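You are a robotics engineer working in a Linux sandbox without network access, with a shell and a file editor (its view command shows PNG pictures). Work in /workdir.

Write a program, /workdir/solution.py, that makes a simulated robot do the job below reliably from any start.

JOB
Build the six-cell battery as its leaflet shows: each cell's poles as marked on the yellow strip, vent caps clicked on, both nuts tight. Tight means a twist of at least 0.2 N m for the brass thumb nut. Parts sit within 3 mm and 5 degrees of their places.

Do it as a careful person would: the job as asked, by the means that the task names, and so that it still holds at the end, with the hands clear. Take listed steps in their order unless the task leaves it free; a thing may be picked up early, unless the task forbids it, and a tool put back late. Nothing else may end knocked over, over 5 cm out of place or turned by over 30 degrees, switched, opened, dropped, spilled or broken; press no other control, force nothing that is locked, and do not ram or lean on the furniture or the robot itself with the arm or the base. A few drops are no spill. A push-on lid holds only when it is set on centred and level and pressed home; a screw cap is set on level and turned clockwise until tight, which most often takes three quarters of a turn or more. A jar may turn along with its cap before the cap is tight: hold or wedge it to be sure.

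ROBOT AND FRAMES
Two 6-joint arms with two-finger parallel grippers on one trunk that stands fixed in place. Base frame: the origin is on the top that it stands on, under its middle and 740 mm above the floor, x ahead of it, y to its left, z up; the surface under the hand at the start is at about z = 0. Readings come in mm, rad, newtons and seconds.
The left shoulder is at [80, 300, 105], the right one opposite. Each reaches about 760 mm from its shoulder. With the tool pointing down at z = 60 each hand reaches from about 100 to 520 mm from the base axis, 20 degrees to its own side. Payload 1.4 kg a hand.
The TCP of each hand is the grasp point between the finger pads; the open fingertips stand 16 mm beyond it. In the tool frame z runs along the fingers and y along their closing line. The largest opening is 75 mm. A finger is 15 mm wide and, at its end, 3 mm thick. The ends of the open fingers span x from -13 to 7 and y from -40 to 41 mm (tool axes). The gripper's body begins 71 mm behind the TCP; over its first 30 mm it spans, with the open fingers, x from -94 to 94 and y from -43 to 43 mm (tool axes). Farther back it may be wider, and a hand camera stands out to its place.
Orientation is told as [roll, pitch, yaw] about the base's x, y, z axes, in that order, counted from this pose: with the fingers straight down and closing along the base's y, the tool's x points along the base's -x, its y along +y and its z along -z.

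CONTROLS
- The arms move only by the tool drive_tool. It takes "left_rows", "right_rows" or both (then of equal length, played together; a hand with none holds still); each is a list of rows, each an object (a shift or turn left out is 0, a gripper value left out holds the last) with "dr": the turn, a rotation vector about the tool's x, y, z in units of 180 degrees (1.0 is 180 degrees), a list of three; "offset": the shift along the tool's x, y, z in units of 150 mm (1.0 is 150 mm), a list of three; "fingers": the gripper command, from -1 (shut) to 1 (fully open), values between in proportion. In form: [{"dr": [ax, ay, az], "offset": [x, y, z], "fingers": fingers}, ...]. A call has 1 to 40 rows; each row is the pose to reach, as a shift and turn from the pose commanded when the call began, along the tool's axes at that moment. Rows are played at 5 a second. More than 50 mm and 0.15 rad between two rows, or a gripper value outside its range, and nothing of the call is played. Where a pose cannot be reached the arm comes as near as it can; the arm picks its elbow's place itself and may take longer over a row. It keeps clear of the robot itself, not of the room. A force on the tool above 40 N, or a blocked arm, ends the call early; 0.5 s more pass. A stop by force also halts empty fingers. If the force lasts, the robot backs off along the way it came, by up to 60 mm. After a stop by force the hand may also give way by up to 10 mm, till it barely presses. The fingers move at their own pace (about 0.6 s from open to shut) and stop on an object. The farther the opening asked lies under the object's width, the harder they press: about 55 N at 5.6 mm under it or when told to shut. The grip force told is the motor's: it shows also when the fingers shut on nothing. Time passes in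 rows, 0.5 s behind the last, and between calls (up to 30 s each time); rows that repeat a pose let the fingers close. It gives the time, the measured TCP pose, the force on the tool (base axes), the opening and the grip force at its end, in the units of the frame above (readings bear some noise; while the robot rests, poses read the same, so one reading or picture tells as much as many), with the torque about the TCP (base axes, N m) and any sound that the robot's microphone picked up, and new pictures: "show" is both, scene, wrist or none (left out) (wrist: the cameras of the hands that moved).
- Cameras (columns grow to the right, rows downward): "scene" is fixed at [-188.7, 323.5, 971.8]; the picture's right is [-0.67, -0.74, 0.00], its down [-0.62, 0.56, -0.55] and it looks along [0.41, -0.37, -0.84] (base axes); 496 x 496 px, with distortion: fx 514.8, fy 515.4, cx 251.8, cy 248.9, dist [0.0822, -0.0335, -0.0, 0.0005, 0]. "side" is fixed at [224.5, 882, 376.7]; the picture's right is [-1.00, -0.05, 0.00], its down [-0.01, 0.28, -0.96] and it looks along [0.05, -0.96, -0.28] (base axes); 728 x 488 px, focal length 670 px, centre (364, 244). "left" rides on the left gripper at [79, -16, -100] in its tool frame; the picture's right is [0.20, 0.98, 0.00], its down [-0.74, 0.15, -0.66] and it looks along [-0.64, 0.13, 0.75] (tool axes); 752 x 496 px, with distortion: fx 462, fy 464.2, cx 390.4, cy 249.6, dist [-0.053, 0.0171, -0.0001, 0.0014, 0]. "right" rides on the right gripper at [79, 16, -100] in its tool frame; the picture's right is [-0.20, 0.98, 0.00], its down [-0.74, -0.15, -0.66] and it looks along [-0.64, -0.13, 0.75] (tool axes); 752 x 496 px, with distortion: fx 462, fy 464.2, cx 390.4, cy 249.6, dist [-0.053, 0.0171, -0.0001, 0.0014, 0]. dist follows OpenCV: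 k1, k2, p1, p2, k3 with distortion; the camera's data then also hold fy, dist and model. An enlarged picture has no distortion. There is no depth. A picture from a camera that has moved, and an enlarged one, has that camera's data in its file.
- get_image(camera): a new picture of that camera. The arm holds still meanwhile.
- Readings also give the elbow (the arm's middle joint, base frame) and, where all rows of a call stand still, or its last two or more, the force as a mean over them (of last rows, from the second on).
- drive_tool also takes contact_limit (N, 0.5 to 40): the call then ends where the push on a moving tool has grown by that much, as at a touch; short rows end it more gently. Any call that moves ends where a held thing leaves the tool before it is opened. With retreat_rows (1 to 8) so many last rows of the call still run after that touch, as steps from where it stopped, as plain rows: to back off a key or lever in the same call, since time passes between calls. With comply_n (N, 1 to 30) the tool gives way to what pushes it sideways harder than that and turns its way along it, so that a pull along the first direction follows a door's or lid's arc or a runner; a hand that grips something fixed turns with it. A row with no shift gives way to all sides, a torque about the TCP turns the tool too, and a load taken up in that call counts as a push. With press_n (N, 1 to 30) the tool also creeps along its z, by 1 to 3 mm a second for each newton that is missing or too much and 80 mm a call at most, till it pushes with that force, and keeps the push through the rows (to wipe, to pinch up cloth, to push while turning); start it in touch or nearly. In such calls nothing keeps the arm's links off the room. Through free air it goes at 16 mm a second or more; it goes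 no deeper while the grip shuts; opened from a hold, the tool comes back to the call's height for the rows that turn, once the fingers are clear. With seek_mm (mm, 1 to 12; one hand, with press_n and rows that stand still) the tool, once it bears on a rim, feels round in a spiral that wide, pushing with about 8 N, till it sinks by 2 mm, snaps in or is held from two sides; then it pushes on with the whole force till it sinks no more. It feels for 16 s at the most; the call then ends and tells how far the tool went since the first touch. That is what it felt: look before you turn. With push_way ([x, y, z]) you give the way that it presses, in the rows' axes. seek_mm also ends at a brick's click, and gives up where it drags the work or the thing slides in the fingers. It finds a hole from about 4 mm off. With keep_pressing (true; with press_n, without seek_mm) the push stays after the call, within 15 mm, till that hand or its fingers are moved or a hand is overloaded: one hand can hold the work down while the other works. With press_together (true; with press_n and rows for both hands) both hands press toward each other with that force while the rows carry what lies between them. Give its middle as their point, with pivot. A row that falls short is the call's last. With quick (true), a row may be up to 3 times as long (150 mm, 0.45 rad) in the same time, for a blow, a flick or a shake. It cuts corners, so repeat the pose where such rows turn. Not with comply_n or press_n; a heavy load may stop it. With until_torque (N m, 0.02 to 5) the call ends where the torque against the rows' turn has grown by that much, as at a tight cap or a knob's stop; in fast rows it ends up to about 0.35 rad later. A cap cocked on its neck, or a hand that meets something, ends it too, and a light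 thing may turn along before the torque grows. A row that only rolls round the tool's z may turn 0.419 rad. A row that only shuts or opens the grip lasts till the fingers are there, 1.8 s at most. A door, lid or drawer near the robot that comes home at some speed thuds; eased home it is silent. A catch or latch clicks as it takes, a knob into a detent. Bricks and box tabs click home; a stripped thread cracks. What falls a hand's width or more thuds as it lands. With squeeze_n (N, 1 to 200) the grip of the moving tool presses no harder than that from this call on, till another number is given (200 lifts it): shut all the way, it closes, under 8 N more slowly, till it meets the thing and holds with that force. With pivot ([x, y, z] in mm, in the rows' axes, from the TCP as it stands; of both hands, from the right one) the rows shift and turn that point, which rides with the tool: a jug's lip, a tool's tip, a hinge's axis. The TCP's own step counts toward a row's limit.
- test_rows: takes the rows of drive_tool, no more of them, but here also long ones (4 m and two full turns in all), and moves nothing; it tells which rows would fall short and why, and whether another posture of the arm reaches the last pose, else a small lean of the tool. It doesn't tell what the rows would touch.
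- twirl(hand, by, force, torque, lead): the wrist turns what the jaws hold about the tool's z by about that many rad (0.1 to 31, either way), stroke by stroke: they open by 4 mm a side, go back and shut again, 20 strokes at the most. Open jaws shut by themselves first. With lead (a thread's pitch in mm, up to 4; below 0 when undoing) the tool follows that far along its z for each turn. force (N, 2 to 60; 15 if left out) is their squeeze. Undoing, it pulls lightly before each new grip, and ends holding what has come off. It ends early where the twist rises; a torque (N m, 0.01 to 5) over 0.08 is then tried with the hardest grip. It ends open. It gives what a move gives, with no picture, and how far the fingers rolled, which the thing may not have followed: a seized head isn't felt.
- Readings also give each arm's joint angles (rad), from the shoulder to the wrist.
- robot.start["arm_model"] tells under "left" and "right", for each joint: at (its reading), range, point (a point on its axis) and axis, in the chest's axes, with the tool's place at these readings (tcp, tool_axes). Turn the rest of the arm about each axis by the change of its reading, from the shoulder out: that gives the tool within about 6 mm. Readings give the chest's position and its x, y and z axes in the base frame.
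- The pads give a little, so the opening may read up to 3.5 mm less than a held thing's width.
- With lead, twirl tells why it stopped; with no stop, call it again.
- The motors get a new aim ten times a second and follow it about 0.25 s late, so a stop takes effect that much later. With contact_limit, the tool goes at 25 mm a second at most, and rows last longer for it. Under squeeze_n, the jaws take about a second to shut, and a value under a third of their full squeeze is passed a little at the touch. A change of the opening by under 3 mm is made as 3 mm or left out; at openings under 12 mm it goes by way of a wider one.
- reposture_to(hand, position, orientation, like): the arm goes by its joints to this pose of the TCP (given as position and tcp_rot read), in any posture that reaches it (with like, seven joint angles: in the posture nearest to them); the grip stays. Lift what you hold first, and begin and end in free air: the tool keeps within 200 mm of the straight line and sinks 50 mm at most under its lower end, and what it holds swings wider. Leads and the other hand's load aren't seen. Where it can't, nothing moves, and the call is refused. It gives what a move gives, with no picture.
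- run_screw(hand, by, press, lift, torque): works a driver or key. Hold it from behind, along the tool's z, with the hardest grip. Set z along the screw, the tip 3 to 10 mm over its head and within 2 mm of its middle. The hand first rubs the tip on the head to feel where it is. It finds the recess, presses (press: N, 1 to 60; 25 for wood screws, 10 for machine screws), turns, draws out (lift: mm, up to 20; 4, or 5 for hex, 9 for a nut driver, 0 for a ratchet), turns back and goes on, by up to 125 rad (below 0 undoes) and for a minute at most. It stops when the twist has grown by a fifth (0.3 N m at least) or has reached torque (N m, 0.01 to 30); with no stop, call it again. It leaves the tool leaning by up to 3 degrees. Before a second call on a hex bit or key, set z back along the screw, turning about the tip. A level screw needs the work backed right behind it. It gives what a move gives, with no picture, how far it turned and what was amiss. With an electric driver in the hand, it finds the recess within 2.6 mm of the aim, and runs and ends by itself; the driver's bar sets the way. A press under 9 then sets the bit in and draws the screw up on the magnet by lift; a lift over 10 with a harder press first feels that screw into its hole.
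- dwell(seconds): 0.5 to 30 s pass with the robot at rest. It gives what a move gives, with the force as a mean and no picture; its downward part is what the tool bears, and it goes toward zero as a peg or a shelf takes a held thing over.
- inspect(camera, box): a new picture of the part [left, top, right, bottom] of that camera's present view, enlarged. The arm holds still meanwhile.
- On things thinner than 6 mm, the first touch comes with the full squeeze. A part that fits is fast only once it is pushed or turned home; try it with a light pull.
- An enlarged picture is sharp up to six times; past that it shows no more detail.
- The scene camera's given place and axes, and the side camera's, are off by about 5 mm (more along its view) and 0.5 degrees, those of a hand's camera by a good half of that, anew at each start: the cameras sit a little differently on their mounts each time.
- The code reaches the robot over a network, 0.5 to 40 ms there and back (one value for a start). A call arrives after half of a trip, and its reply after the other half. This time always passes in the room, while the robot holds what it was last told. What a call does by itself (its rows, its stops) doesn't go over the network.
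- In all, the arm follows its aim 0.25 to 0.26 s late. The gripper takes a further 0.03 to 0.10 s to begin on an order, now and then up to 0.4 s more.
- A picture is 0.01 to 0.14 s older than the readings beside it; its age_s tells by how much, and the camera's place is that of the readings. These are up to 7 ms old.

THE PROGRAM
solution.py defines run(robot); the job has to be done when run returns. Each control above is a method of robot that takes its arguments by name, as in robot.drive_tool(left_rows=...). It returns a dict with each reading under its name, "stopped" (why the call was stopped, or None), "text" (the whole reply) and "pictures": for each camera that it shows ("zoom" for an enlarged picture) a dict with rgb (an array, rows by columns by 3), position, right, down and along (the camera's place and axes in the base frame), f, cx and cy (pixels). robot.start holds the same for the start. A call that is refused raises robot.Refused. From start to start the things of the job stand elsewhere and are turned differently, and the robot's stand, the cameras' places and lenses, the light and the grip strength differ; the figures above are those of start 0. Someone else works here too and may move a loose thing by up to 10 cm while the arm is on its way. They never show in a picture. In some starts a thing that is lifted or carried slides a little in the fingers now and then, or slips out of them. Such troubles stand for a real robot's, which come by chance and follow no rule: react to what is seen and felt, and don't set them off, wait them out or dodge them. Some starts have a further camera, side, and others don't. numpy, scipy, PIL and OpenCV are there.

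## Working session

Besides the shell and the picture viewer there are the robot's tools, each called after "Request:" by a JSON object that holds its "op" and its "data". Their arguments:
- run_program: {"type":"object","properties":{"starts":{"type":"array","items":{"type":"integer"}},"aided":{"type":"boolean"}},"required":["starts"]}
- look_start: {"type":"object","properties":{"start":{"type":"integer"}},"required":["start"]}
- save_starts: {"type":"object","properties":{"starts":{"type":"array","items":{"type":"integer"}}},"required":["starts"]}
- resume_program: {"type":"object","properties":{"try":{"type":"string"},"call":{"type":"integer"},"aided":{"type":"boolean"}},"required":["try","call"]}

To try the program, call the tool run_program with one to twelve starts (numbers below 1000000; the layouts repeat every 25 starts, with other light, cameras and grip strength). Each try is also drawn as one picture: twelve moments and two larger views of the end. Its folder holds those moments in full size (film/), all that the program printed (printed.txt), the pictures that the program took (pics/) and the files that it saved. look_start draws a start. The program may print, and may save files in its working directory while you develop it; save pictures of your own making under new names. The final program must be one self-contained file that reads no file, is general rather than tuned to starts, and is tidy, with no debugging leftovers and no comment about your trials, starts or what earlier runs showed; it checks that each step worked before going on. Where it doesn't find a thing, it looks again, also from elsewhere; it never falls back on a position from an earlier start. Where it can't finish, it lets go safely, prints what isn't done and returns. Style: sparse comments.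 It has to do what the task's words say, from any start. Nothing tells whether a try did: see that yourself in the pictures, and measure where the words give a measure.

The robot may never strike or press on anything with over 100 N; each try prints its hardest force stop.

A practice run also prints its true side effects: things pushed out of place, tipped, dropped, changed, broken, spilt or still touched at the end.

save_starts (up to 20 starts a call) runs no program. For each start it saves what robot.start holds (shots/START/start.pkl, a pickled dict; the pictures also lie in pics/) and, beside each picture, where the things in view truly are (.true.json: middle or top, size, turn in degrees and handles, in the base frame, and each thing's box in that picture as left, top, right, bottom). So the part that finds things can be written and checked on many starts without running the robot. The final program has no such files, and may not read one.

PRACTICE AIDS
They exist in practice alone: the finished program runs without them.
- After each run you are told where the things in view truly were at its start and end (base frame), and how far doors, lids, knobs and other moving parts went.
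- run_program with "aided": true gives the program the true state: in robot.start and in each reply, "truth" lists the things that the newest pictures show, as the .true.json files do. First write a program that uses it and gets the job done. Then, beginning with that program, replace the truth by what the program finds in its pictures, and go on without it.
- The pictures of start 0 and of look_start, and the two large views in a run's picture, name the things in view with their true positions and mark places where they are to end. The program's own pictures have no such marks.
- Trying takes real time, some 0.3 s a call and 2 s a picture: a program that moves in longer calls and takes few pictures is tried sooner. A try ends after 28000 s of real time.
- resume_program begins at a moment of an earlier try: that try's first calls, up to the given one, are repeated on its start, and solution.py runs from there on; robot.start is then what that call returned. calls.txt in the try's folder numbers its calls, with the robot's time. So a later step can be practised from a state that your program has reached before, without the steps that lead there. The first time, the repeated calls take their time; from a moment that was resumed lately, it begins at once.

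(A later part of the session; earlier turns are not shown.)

View /workdir/dev/m1.png

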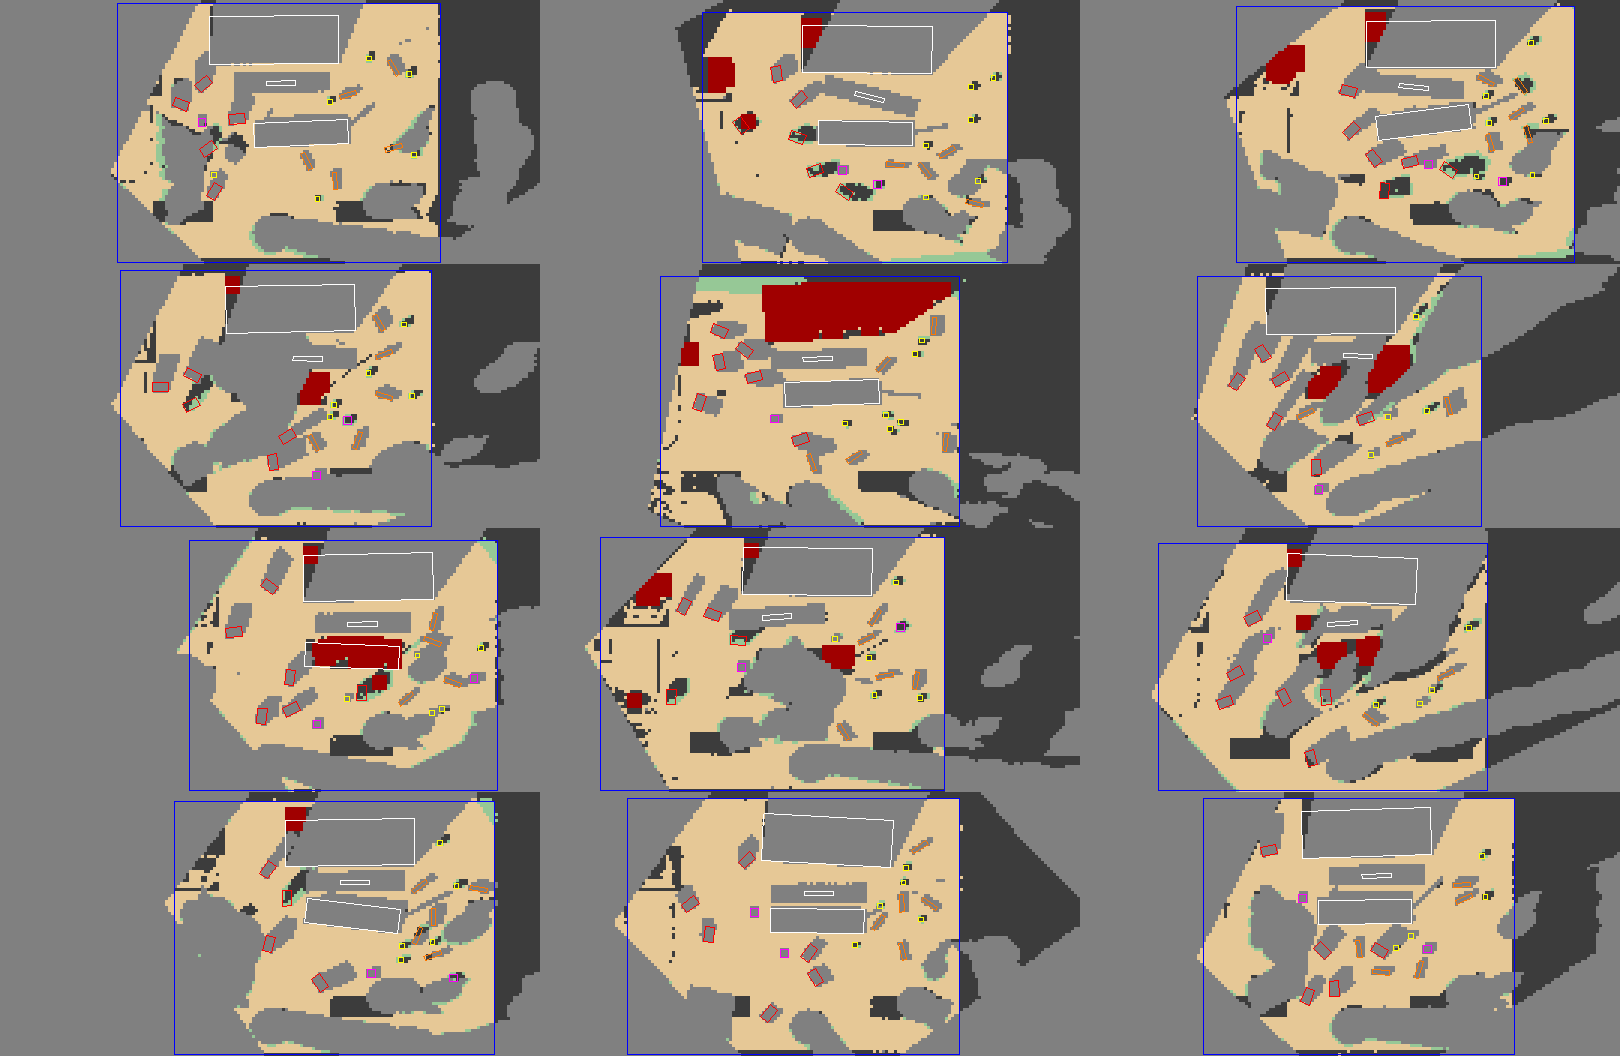

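```bash
cd /workdir; ls -la . src dev runs | head -100; wc -l src/*; cat src/10_geometry.py src/20_shapes.py
```

```text
.:
total 48
drwxr-xr-x  8 agent agent 4096 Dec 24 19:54 .
drwxr-xr-x 22 root  root  4096 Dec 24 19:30 ..
drwxr-xr-x  2 agent agent 4096 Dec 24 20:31 dev
drwxr-xr-x  2 agent agent 4096 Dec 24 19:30 pics
drwxr-xr-x 23 agent agent 4096 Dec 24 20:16 runs
drwxr-xr-x 27 agent agent 4096 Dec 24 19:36 shots
-rw-r--r--  1 agent agent 8533 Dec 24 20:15 solution.py
drwxr-xr-x  2 agent agent 4096 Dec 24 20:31 src
drwxr-xr-x  3 agent agent 4096 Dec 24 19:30 start0

dev:
total 6012
drwxr-xr-x 2 agent agent    4096 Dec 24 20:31 .
drwxr-xr-x 8 agent agent    4096 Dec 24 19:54 ..
-rw-r--r-- 1 agent agent  362263 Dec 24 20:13 armerr.pkl
-rw-r--r-- 1 agent agent    2231 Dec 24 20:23 col1.py
-rw-r--r-- 1 agent agent    1084 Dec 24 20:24 col2.py
-rw-r--r-- 1 agent agent 3293034 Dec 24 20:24 colours.pkl
-rw-r--r-- 1 agent agent    1357 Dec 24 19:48 dims1.py
-rw-r--r-- 1 agent agent    2468 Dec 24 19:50 dims2.py
-rw-r--r-- 1 agent agent    2600 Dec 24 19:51 dims3.py
-rw-r--r-- 1 agent agent    1202 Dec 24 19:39 e1.py
-rw-r--r-- 1 agent agent    1235 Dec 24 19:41 e2.py
-rw-r--r-- 1 agent agent     836 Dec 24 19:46 e3.py
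-rw-r--r-- 1 agent agent    2132 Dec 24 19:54 e4.py
-rw-r--r-- 1 agent agent    1338 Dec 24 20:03 e5.py
-rw-r--r-- 1 agent agent     888 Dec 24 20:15 e6.py
-rw-r--r-- 1 agent agent    2843 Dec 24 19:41 ex0.py
-rw-r--r-- 1 agent agent    2446 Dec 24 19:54 ex1.py
-rw-r--r-- 1 agent agent     930 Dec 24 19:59 fin0.py
-rw-r--r-- 1 agent agent    3357 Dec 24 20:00 fin1.py
-rw-r--r-- 1 agent agent    1677 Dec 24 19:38 kin0.py
-rw-r--r-- 1 agent agent    1114 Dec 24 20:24 leaf.py
-rw-r--r-- 1 agent agent    1085 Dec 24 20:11 lib.py
-rw-r--r-- 1 agent agent  174534 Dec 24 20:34 m1.png
-rw-r--r-- 1 agent agent 2163220 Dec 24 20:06 m2.png
-rw-r--r-- 1 agent agent     673 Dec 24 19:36 mont.py
-rw-r--r-- 1 agent agent    8433 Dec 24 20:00 mounts.pkl
-rw-r--r-- 1 agent agent     311 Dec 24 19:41 pk.py
-rw-r--r-- 1 agent agent     933 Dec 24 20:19 plot.py
-rw-r--r-- 1 agent agent     627 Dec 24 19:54 t1.py
-rw-r--r-- 1 agent agent     622 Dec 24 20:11 t2.py
-rw-r--r-- 1 agent agent     731 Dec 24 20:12 t3.py
-rw-r--r-- 1 agent agent    1708 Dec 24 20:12 t4.py
-rw-r--r-- 1 agent agent    2075 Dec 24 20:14 t5.py
-rw-r--r-- 1 agent agent     802 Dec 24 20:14 t6.py
-rw-r--r-- 1 agent agent     326 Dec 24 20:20 t7.py
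-rw-r--r-- 1 agent agent    1904 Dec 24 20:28 t8.py
-rw-r--r-- 1 agent agent    2538 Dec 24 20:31 t9.py
-rw-r--r-- 1 agent agent     927 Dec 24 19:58 top.py
-rw-r--r-- 1 agent agent    6622 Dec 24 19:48 v0.py

runs:
total 92
drwxr-xr-x 23 agent agent 4096 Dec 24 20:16 .
drwxr-xr-x  8 agent agent 4096 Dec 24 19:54 ..
drwxr-xr-x  4 agent agent 4096 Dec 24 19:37 003_start6
drwxr-xr-x  4 agent agent 4096 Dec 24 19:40 004_start6
drwxr-xr-x  4 agent agent 4096 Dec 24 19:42 005_start6
drwxr-xr-x  4 agent agent 4096 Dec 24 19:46 006_start0
drwxr-xr-x  4 agent agent 4096 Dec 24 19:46 006_start17
drwxr-xr-x  4 agent agent 4096 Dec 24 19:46 006_start19
drwxr-xr-x  4 agent agent 4096 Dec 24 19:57 007_start0
drwxr-xr-x  4 agent agent 4096 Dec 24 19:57 007_start10
drwxr-xr-x  4 agent agent 4096 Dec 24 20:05 008_start0
drwxr-xr-x  4 agent agent 4096 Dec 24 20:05 008_start1
drwxr-xr-x  4 agent agent 4096 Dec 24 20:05 008_start10
drwxr-xr-x  4 agent agent 4096 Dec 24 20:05 008_start11
drwxr-xr-x  4 agent agent 4096 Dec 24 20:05 008_start2
drwxr-xr-x  4 agent agent 4096 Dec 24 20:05 008_start3
drwxr-xr-x  4 agent agent 4096 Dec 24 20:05 008_start4
drwxr-xr-x  4 agent agent 4096 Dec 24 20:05 008_start5
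drwxr-xr-x  4 agent agent 4096 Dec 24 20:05 008_start6
drwxr-xr-x  4 agent agent 4096 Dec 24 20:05 008_start7
drwxr-xr-x  4 agent agent 4096 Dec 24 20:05 008_start8
drwxr-xr-x  4 agent agent 4096 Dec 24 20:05 008_start9
drwxr-xr-x  4 agent agent 4096 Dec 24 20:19 009_start4

src:
total 72
drwxr-xr-x 2 agent agent  4096 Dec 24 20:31 .
drwxr-xr-x 8 agent agent  4096 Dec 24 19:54 ..
-rw-r--r-- 1 agent agent  5199 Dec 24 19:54 10_geometry.py
-rw-r--r-- 1 agent agent 11780 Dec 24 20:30 20_shapes.py
-rw-r--r-- 1 agent agent 12321 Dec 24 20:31 30_view.py
-rw-r--r-- 1 agent agent  2933 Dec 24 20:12 40_belief.py
-rw-r--r-- 1 agent agent  6466 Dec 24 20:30 50_arm.py
-rw-r--r-- 1 agent agent 12795 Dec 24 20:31 60_world.py
  164 src/10_geometry.py
  252 src/20_shapes.py
  239 src/30_view.py
   91 src/40_belief.py
  126 src/50_arm.py
  244 src/60_world.py
 1116 total
"""Builds the six-cell battery: cells, vent caps, links, cover and thumb nuts, in the leaflet's order."""
import cv2
import numpy as np

cv2.setNumThreads(1)
X, Y, Z = np.eye(3)
DEG = np.pi / 180


# ---------------------------------------------------------------- geometry

def turn(v):
    return cv2.Rodrigues(np.asarray(v, float))[0]


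def turn_of(R):
    return cv2.Rodrigues(np.ascontiguousarray(R[:3, :3]))[0].ravel()


def pose(p=(0, 0, 0), R=None):
    T = np.eye(4)
    T[:3, 3] = p
    if R is not None:
        T[:3, :3] = R
    return T


def flat(x, y, yaw=0.0, z=0.0):
    return pose((x, y, z), turn(Z * yaw))


def yaw_of(T):
    return np.arctan2(T[1, 0] - T[0, 1], T[0, 0] + T[1, 1])


def inv(T):
    return pose(-T[:3, :3].T @ T[:3, 3], T[:3, :3].T)


def move(T, P):
    return np.asarray(P) @ T[:3, :3].T + T[:3, 3]


def nudge(v):
    return pose(v[:3], turn(v[3:]))


def nudge_of(T):
    return np.r_[T[:3, 3], turn_of(T)]


def skew(v):
    return np.array([[0, -v[2], v[1]], [v[2], 0, -v[0]], [-v[1], v[0], 0]])


def adjoint(T):
    """Carries a small nudge in frame T over to the frame that T is given in."""
    A = np.zeros((6, 6))
    A[:3, :3] = A[3:, 3:] = T[:3, :3]
    A[:3, 3:] = skew(T[:3, 3]) @ T[:3, :3]
    return A


def spread(mm, deg):
    return np.diag(np.r_[np.broadcast_to(mm, 3), np.broadcast_to(deg, 3) * DEG] ** 2)


def norm(v):
    return np.linalg.norm(v, axis=-1)


def unit(v):
    return v / (norm(v)[..., None] + 1e-12)


def wrap(a):
    return (a + np.pi) % (2 * np.pi) - np.pi


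def lean(T):
    return np.arccos(np.clip(T[2, 2], -1, 1))


def square(R):
    u, _, v = np.linalg.svd(R)
    return u @ v


def spin(axis, a):
    """Rotations about one base axis, for an array of angles."""
    R = np.zeros(np.shape(a) + (3, 3))
    i, j = (axis + 1) % 3, (axis + 2) % 3
    R[..., axis, axis] = 1
    R[..., i, i] = R[..., j, j] = np.cos(a)
    R[..., j, i] = np.sin(a)
    R[..., i, j] = -R[..., j, i]
    return R


DOWN = np.diag([-1.0, 1, -1])


class Chain:
    """An arm's kinematics. Joints: slew, shoulder, elbow, wrist pitch, wrist lean, roll."""
    UPPER, FORE, CRANK, WRIST, OUT = 264.0, 245.0, 60.0, 74.0, 20.0
    TIP = np.array([44.0, 0, 166.25])
    USED = [0, 1, 3, 4, 5, 6]

    def __init__(self, model, chest):
        axis = np.array(model['axis'])[self.USED]
        self.base = np.r_[model['point'][0][:2], round(chest[2])]
        s = np.sign(axis[0, 2])
        self.sign = np.array([s, 1, 1, 1, -s, -s])
        self.zero = np.array([0, 0, 0, 0, np.pi / 2, 0])
        ends = (np.array(model['range'])[self.USED].T - self.zero) * self.sign
        self.low, self.high = ends.min(0), ends.max(0)

    def joints(self, reading):
        return (np.array(reading)[self.USED] - self.zero) * self.sign

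    def links(self, q):
        """Shoulder, elbow, wrist pitch and wrist points, and the tool pose."""
        a, b, c, d, e, g = np.moveaxis(q, -1, 0)
        r = np.cumsum([self.OUT + 0 * a, self.UPPER * np.sin(b),
                       self.FORE * np.sin(b + c) - self.CRANK * np.cos(b + c), self.WRIST * np.sin(b + c + d)], 0)
        z = np.cumsum([0 * a, self.UPPER * np.cos(b),
                       self.FORE * np.cos(b + c) + self.CRANK * np.sin(b + c), self.WRIST * np.cos(b + c + d)], 0)
        points = np.stack([r * np.cos(a), r * np.sin(a), z], -1) + self.base
        T = np.zeros(np.shape(a) + (4, 4))
        T[..., :3, :3] = spin(2, a) @ spin(1, b + c + d - np.pi) @ spin(0, e) @ spin(2, g) @ DOWN
        T[..., :3, 3] = points[3] + T[..., :3, :3] @ self.TIP
        T[..., 3, 3] = 1
        return points, T

    def tool(self, q):
        return self.links(q)[1]

    def jacobian(self, q):
        """The tool's nudge, in its own axes, per joint turn."""
        points, T = self.links(q)
        side = spin(2, q[0])[:, 1]
        axes = np.array([Z, side, side, side, spin(2, q[0]) @ spin(1, q[1:4].sum() - np.pi)[:, 0], -T[:3, 2]])
        arms = T[:3, 3] - np.vstack([self.base, points, points[3]])
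        return np.vstack([T[:3, :3].T @ np.cross(axes, arms).T, T[:3, :3].T @ axes.T])

    def solve(self, T):
        """Joint angles for tool poses, and how far (rad) they stay within the joints' ranges."""
        w = T[..., :3, 3] - T[..., :3, :3] @ self.TIP - self.base
        a = np.arctan2(w[..., 1], w[..., 0])
        M = spin(2, -a) @ T[..., :3, :3] @ DOWN
        pitch = np.arctan2(M[..., 0, 2], M[..., 2, 2])
        r = norm(w[..., :2]) - self.OUT + self.WRIST * np.sin(pitch)
        z = w[..., 2] + self.WRIST * np.cos(pitch)
        fore = np.hypot(self.FORE, self.CRANK)
        cos = (r * r + z * z - self.UPPER ** 2 - fore ** 2) / (2 * self.UPPER * fore)
        bend = np.arccos(np.clip(cos, -1, 1))
        b = np.arctan2(r, z) - np.arctan2(fore * np.sin(bend), self.UPPER + fore * np.cos(bend))
        c = bend + np.arctan2(self.CRANK, self.FORE)
        q = np.stack([a, b, c, pitch + np.pi - b - c, np.arcsin(np.clip(-M[..., 1, 2], -1, 1)),
                      np.arctan2(M[..., 1, 0], M[..., 1, 1])], -1)
        return q, np.minimum(self.room(q), 2 * (0.95 - cos))

    def room(self, q):
        return np.minimum(q - self.low, self.high - q).min(-1)


# ---------------------------------------------------------------- the parts' shapes (mm)

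WOOD, BLUE, STRIP, RED, BLACK, CREAM, STEEL, ORANGE, COPPER, YELLOW, BRASS, CLEAR, DARK, MARK, PAPER, FINGER = range(16)

PITCH, FLOOR, RIM, STUD, STUD_TOP = 42.0, 7.6, 45.5, 143.0, 143.0
LID, COLLAR, NOZZLE, POST_TOP, POST = 90.0, 93.0, 96.3, 105.0, 17.5
LINK_TOP, PLATE = 23.0, 5.0


class Shape:
    """A part's solids, and sample points on the edges that show in a picture."""

    def __init__(self, step):
        self.step, self.boxes, self.rods, self.edges = step, [], [], []

    def _add(self, P, along, n1, n2, radius, inner, outer, hint):
        rows = [np.broadcast_to(np.asarray(v, float), P.shape) for v in (along, n1, n2, hint)]
        self.edges.append(np.c_[P, *rows, np.tile([radius, inner, outer], (len(P), 1))])

    def _dots(self, a, b):
        a, b = np.asarray(a, float), np.asarray(b, float)
        n = max(1, round(norm(b - a) / self.step))
        return a + ((np.arange(n) + 0.5) / n)[:, None] * (b - a), unit(b - a)

    def corner(self, a, b, n1, n2, stuff, radius=0.0):
        self._add(*self._dots(a, b), n1, n2, radius, stuff, -1, np.add(n1, n2))

    def border(self, a, b, face, inner, outer, outward):
        self._add(*self._dots(a, b), face, face, 0, inner, outer, outward)

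    def solid(self, lo, hi, stuff):
        self.boxes.append(np.r_[np.minimum(lo, hi), np.maximum(lo, hi), stuff])

    def box(self, lo, hi, stuff, radius=0.0, without=(), solid=True):
        """without: outward normals of the faces that lie against something and have no edges."""
        ends = np.array([np.minimum(lo, hi) + radius, np.maximum(lo, hi) - radius])
        if solid:
            self.solid(ends[0] - 0.5 * radius, ends[1] + 0.5 * radius, stuff)
        for k in range(3):
            i, j = (k + 1) % 3, (k + 2) % 3
            for si, sj in ((0, 0), (0, 1), (1, 0), (1, 1)):
                n1, n2 = np.eye(3)[i] * (2 * si - 1), np.eye(3)[j] * (2 * sj - 1)
                if not any(n1 @ w > 0.5 or n2 @ w > 0.5 for w in without):
                    e = ends.copy()
                    e[:, i], e[:, j] = ends[si, i], ends[sj, j]
                    self.corner(e[0], e[1], n1, n2, stuff, radius)

    def _round(self, r, face):
        n = int(np.clip(2 * np.pi * r / self.step * 1.5, 8, 36))
        u = np.roll(np.abs(face), 1)
        t = np.arange(n)[:, None] * 2 * np.pi / n
        out = np.cos(t) * u + np.sin(t) * np.cross(face, u)
        return out, np.cross(face, out)

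    def disc(self, centre, r, face, inner, outer, hole=False):
        out, along = self._round(r, face)
        self._add(centre + r * out, along, face, face, 0, inner, outer, -out if hole else out)

    def rim(self, centre, r, face, stuff, radius=0.0):
        out, along = self._round(r, face)
        self._add(centre + (r - radius) * out - radius * face, along, face, out, radius, stuff, -1, face + out)

    def rod(self, x, y, z0, z1, r, stuff, sides=True):
        self.rods.append([x, y, z0, z1, r, stuff])
        for s in (-1, 1) if sides else ():
            self._add(*self._dots((x, y, z0), (x, y, z1)), 0, 0, s * r, stuff, -1, 0)

    def done(self, key):
        self.key = np.array(key, float)
        self.boxes = np.array(self.boxes, np.float32).reshape(-1, 7)
        self.rods = np.array(self.rods, np.float32).reshape(-1, 6)
        self.edges = np.vstack(self.edges)
        r = self.rods
        self.hull = np.vstack([self.boxes[:, :6], np.c_[r[:, :2] - r[:, 4:5], r[:, 2], r[:, :2] + r[:, 4:5], r[:, 3]]])
        self.lo, self.hi = self.hull[:, :3].min(0), self.hull[:, 3:].max(0)
        self.middle, self.size = (self.lo + self.hi) / 2, norm(self.hi - self.lo) / 2
        return self

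    def cast(self, eye, rays, shrink=0.25):
        """How far along each ray the part is first hit, and the stuff there."""
        eye, d = eye.astype(np.float32), rays.astype(np.float32) + np.float32(1e-9)
        b, r = self.boxes, self.rods
        near, far = np.float32(0), np.float32(np.inf)
        for k in range(3):
            t0, t1 = (b[:, k] + shrink - eye[k]) / d[:, k, None], (b[:, k + 3] - shrink - eye[k]) / d[:, k, None]
            near, far = np.maximum(near, np.minimum(t0, t1)), np.minimum(far, np.maximum(t0, t1))
        hits = np.where(near < far, near, np.inf)
        e = eye[:2] - r[:, :2]
        a = (d[:, :2] ** 2).sum(1)[:, None]
        mid = -(d[:, :2] @ e.T) / a
        off = d[:, :1] * e[:, 1] - d[:, 1:2] * e[:, 0]
        half = np.sqrt(np.maximum(a * (r[:, 4] - shrink) ** 2 - off ** 2, 0)) / a
        t0, t1 = (r[:, 2] + shrink - eye[2]) / d[:, 2:], (r[:, 3] - shrink - eye[2]) / d[:, 2:]
        near, far = np.maximum(mid - half, np.minimum(t0, t1)), np.minimum(mid + half, np.maximum(t0, t1))
        hits = np.c_[hits, np.where((near < far) & (near > 0), near, np.inf)]
        return hits.min(1), np.r_[b[:, 6], r[:, 5]].astype(int)[hits.argmin(1)]

    def outline(self, eye):
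        """Edge points that face the eye: place, direction, way out, stuff inside and outside (-1: behind)."""
        E = self.edges
        P, along, n1, n2, hint, radius = E[:, :3], E[:, 3:6], E[:, 6:9], E[:, 9:12], E[:, 12:15], E[:, 15]
        view = unit(P - eye)
        out = unit(np.cross(along, view))
        side = ~hint.any(1)
        out *= np.where(side, np.sign(radius), np.where((out * hint).sum(1) < 0, -1, 1))[:, None]
        f1, f2 = (n1 * view).sum(1) < 0, (n2 * view).sum(1) < 0
        inner, outer = E[:, 16].astype(int), E[:, 17].astype(int)
        crease = f1 & f2 & (outer < 0)
        keep = (f1 | f2 | side) & ~(crease & (radius > 0.6)) & (norm(np.cross(along, view)) > 0.15)
        keep &= (outer < 0) | ((n1 * view).sum(1) < -0.2)
        P = P + np.abs(radius)[:, None] * np.where(crease[:, None], unit(hint), out)
        return P[keep], along[keep], out[keep], inner[keep], np.where(crease, inner, outer)[keep]


def cell_shape():
    s = Shape(3.0)
    s.box((-16, -26, 0), (16, 26, 78), CREAM, 1.5, [Z])
    s.box((-16, -10, 78), (16, 10, LID), CREAM, 0.5, [Y, -Y, -Z])
    s.rod(0, 0, LID, NOZZLE - 2, 4.5, CREAM, False)
    s.rod(0, 0, LID, NOZZLE, 3.0, CREAM, False)
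    s.disc((0, 0, NOZZLE), 2.5, Z, DARK, CREAM)
    for k, stuff in ((-1, RED), (1, BLACK)):
        s.box((-16, 10 * k, 78), (16, 26 * k, LID), stuff, 0.5, [-k * Y, -Z])
        s.border((-16, 10 * k, LID), (16, 10 * k, LID), Z, stuff, CREAM, -k * Y)
        s.border((-16, 26 * k, 78.2), (16, 26 * k, 78.2), k * Y, stuff, CREAM, -Z)
        for j in (-1, 1):
            s.border((16 * j, 10 * k, 78), (16 * j, 10 * k, LID), j * X, stuff, CREAM, -k * Y)
            s.border((16 * j, 10 * k, 78.2), (16 * j, 26 * k, 78.2), j * X, stuff, CREAM, -Z)
        s.rod(0, POST * k, LID, COLLAR, 6, stuff, False)
        s.rod(0, POST * k, COLLAR, 100.5, 3.5, STEEL)
        s.rod(0, POST * k, 100.5, POST_TOP, 2.2, STEEL, False)
        s.rim((0, POST * k, POST_TOP), 2, Z, STEEL)
    return s.done((0, -18, 88))


def carrier_shape():
    s = Shape(5.0)
    half, wide = 126.4, 31.4
    s.box((-156, -40, 1.5), (156, 40, FLOOR), BLUE, 0.5, [-Z])
    s.box((-half, -wide, FLOOR), (half, wide, RIM), BLUE, 0, [-Z], False)
    for k in (-1, 1):
        s.solid((-half, wide * k, FLOOR), (half, 26.6 * k, 42.5), BLUE)
        s.solid((-half, wide * k, FLOOR), (half, 30 * k, RIM - 0.5), BLUE)
        s.rod(STUD * k, 0, 12, STUD_TOP - 1.5, 2.9, STEEL)
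        s.rim((STUD * k, 0, STUD_TOP), 2, Z, STEEL)
    for i in range(7):
        x = (i - 3) * PITCH
        s.solid((max(x - 4.4, -half), -27, FLOOR), (min(x + 4.4, half), 27, 42.5), BLUE)
    for i in range(6):
        x = (i - 2.5) * PITCH
        for k in (-1, 1):
            s.corner((x + 16.6 * k, -23, 41.5), (x + 16.6 * k, 23, 41.5), -k * X, Z, BLUE)
            s.corner((x - 13, 26.6 * k, 41.5), (x + 13, 26.6 * k, 41.5), -k * Y, Z, BLUE)
    return s.done((0, 0, 25))


def link_shape():
    s = Shape(1.5)
    s.box((-29, -7, 0), (29, 7, 3.7), COPPER)
    s.box((-11.9, -6.9, 2.5), (11.9, 6.9, LINK_TOP), ORANGE, 1.5, [-Z])
    for k in (-1, 1):
        s.disc((PITCH / 2 * k, 0, 3.7), 4.3, Z, COPPER, -2, hole=True)
    return s.done((0, 0, 12))


def cap_shape():
    s = Shape(1.2)
    s.rod(0, 0, 5, 14.5, 8, YELLOW)
    s.rod(0, 0, 0, 15.7, 7.5, YELLOW, False)
    s.rim((0, 0, 16.1), 8, Z, YELLOW, 1.6)
    s.rim((0, 0, 0), 7.6, -Z, YELLOW)
    s.disc((0, 0, 16.1), 0.9, Z, DARK, YELLOW)
    return s.done((0, 0, 9))


def nut_shape():
    s = Shape(1.5)
    s.rod(0, 0, 5.5, 15.5, 12.8, BRASS)
    s.rod(0, 0, 0, 5.5, 7, BRASS, False)
    s.rim((0, 0, 16), 12.5, Z, BRASS)
    s.rim((0, 0, 5), 12.5, -Z, BRASS)
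    s.disc((0, 0, 16), 3.1, Z, DARK, BRASS)
    return s.done((0, 0, 11))


def cover_shape():
    s = Shape(3.0)
    s.box((-49.8, -7.5, 24), (49.8, 7.5, 40), BLACK, 2.0)
    for k in (-1, 1):
        s.box((36.2 * k, -7.4, PLATE - 1), (49.8 * k, 7.4, 25), BLACK, 1.0, [Z, -Z])
        s.disc((STUD * k, 0, PLATE), 4.2, Z, CLEAR, -2, hole=True)
    s.step = 7.0
    s.box((-156, -28, 0), (156, 28, PLATE), CLEAR, 0, [], False)
    s.done((0, 0, 27))
    s.hull = np.vstack([s.hull, (-156, -28, 0, 156, 28, PLATE)])
    return s


def leaflet_shape():
    s = Shape(10.0)
    s.box((0, -215.5, 0), (2, 215.5, 305), PAPER)
    return s.done((0, 0, 152))


SHAPES = dict(carrier=carrier_shape(), cell=cell_shape(), cap=cap_shape(), link=link_shape(),
              cover=cover_shape(), nut=nut_shape(), leaflet=leaflet_shape())

# One finger, y counted from its inner face: the outline that its camera sees, and two convex pieces that hold it.
FINGER_LINE = np.array([(6.2, 22.5, -47.6), (6.1, 7.7, -11.5), (5.9, 2.6, 16), (5.9, 0.1, 16), (-4.9, 0.1, 16),
                        (-17.3, 0.15, 2.5), (-51.9, 2.4, -36.1)])
FINGER_PIECES = [np.array([(6, 0, 16), (6, 2.7, 16), (-5, 0, 16), (-5, 2.7, 16), (6, 0, -12), (6, 7.8, -12), (-30, 0, -12),
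                           (-30, 3, -12)]),
                 np.array([(6, 0, -11), (6, 7.7, -11), (-30, 0, -11), (6, 23, -48), (6, 0, -48), (-62, 1, -48), (6, 25, -80),
                           (6, 0, -80), (-80, 1, -70), (-60, 20, -70)])]


def finger_shape(opening):
    s = Shape(1.5)
    s.solid((0, 0, -200), (1, 1, -199), BLACK)
    for side in (-1, 1):
        line = (FINGER_LINE + (0, opening / 2, 0)) * (1, side, 1)
        for a, b, out in zip(line, line[1:], (Y * side, Y * side, Z, -X, -X, -X)):
            s.border(a, b, unit(X - Z), FINGER, WOOD, out)
    return s.done((0, 0, 0))


def camera_mount(side):
    R = np.array([[0.2029, -0.7386, -0.6429], [0.9792, 0.153, 0.1332], [0, -0.6565, 0.7543]])
    return pose((78.65, -16.35 * side, -99.7), square(np.diag([1, side, 1]) @ R @ np.diag([side, 1, 1])))


def beads(*stops):
    """Balls (x, y, z, radius) strung closely along a line of such balls."""
    stops = np.array(stops, float)
    counts = [int(norm(b[:3] - a[:3]) / (a[3] + b[3] + 3) * 1.4) + 1 for a, b in zip(stops, stops[1:])]
    return np.vstack([np.linspace(a, b, n, endpoint=False) for a, b, n in zip(stops, stops[1:], counts)] + [stops[-1]])


FINGER_BALLS = np.vstack([beads((4.5, 1.4, 14.6, 1.5), (2.5, 4, -11, 4), (-3, 13, -52, 12)),
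                          beads((-3.5, 1.4, 14.6, 1.5), (-15, 2.3, 1.5, 2.5), (-46, 5, -35, 5), (-76, 11, -60, 11)),
                          beads((-6, 3, -2, 3), (-28, 12, -50, 12)), [(-50, 12, -56, 11)]])


def hand_balls(side):
    rails = [beads((x, -34, -74, 15), (x, 34, -74, 15)) for x in (-76, -44, -12)]
    return np.vstack(rails + [beads((-44, 0, -105, 34), (-44, 0, -190, 34)), [(-78, 0, -98, 20)],
                              beads((-5, -4 * side, -120, 11), (62, -14 * side, -110, 10)), [(85, -17 * side, -107, 21)]])


POLE_BALLS = beads((-2, 0, 15, 60), (-5, 0, 85, 44), (-150, 0, 620, 32))
```

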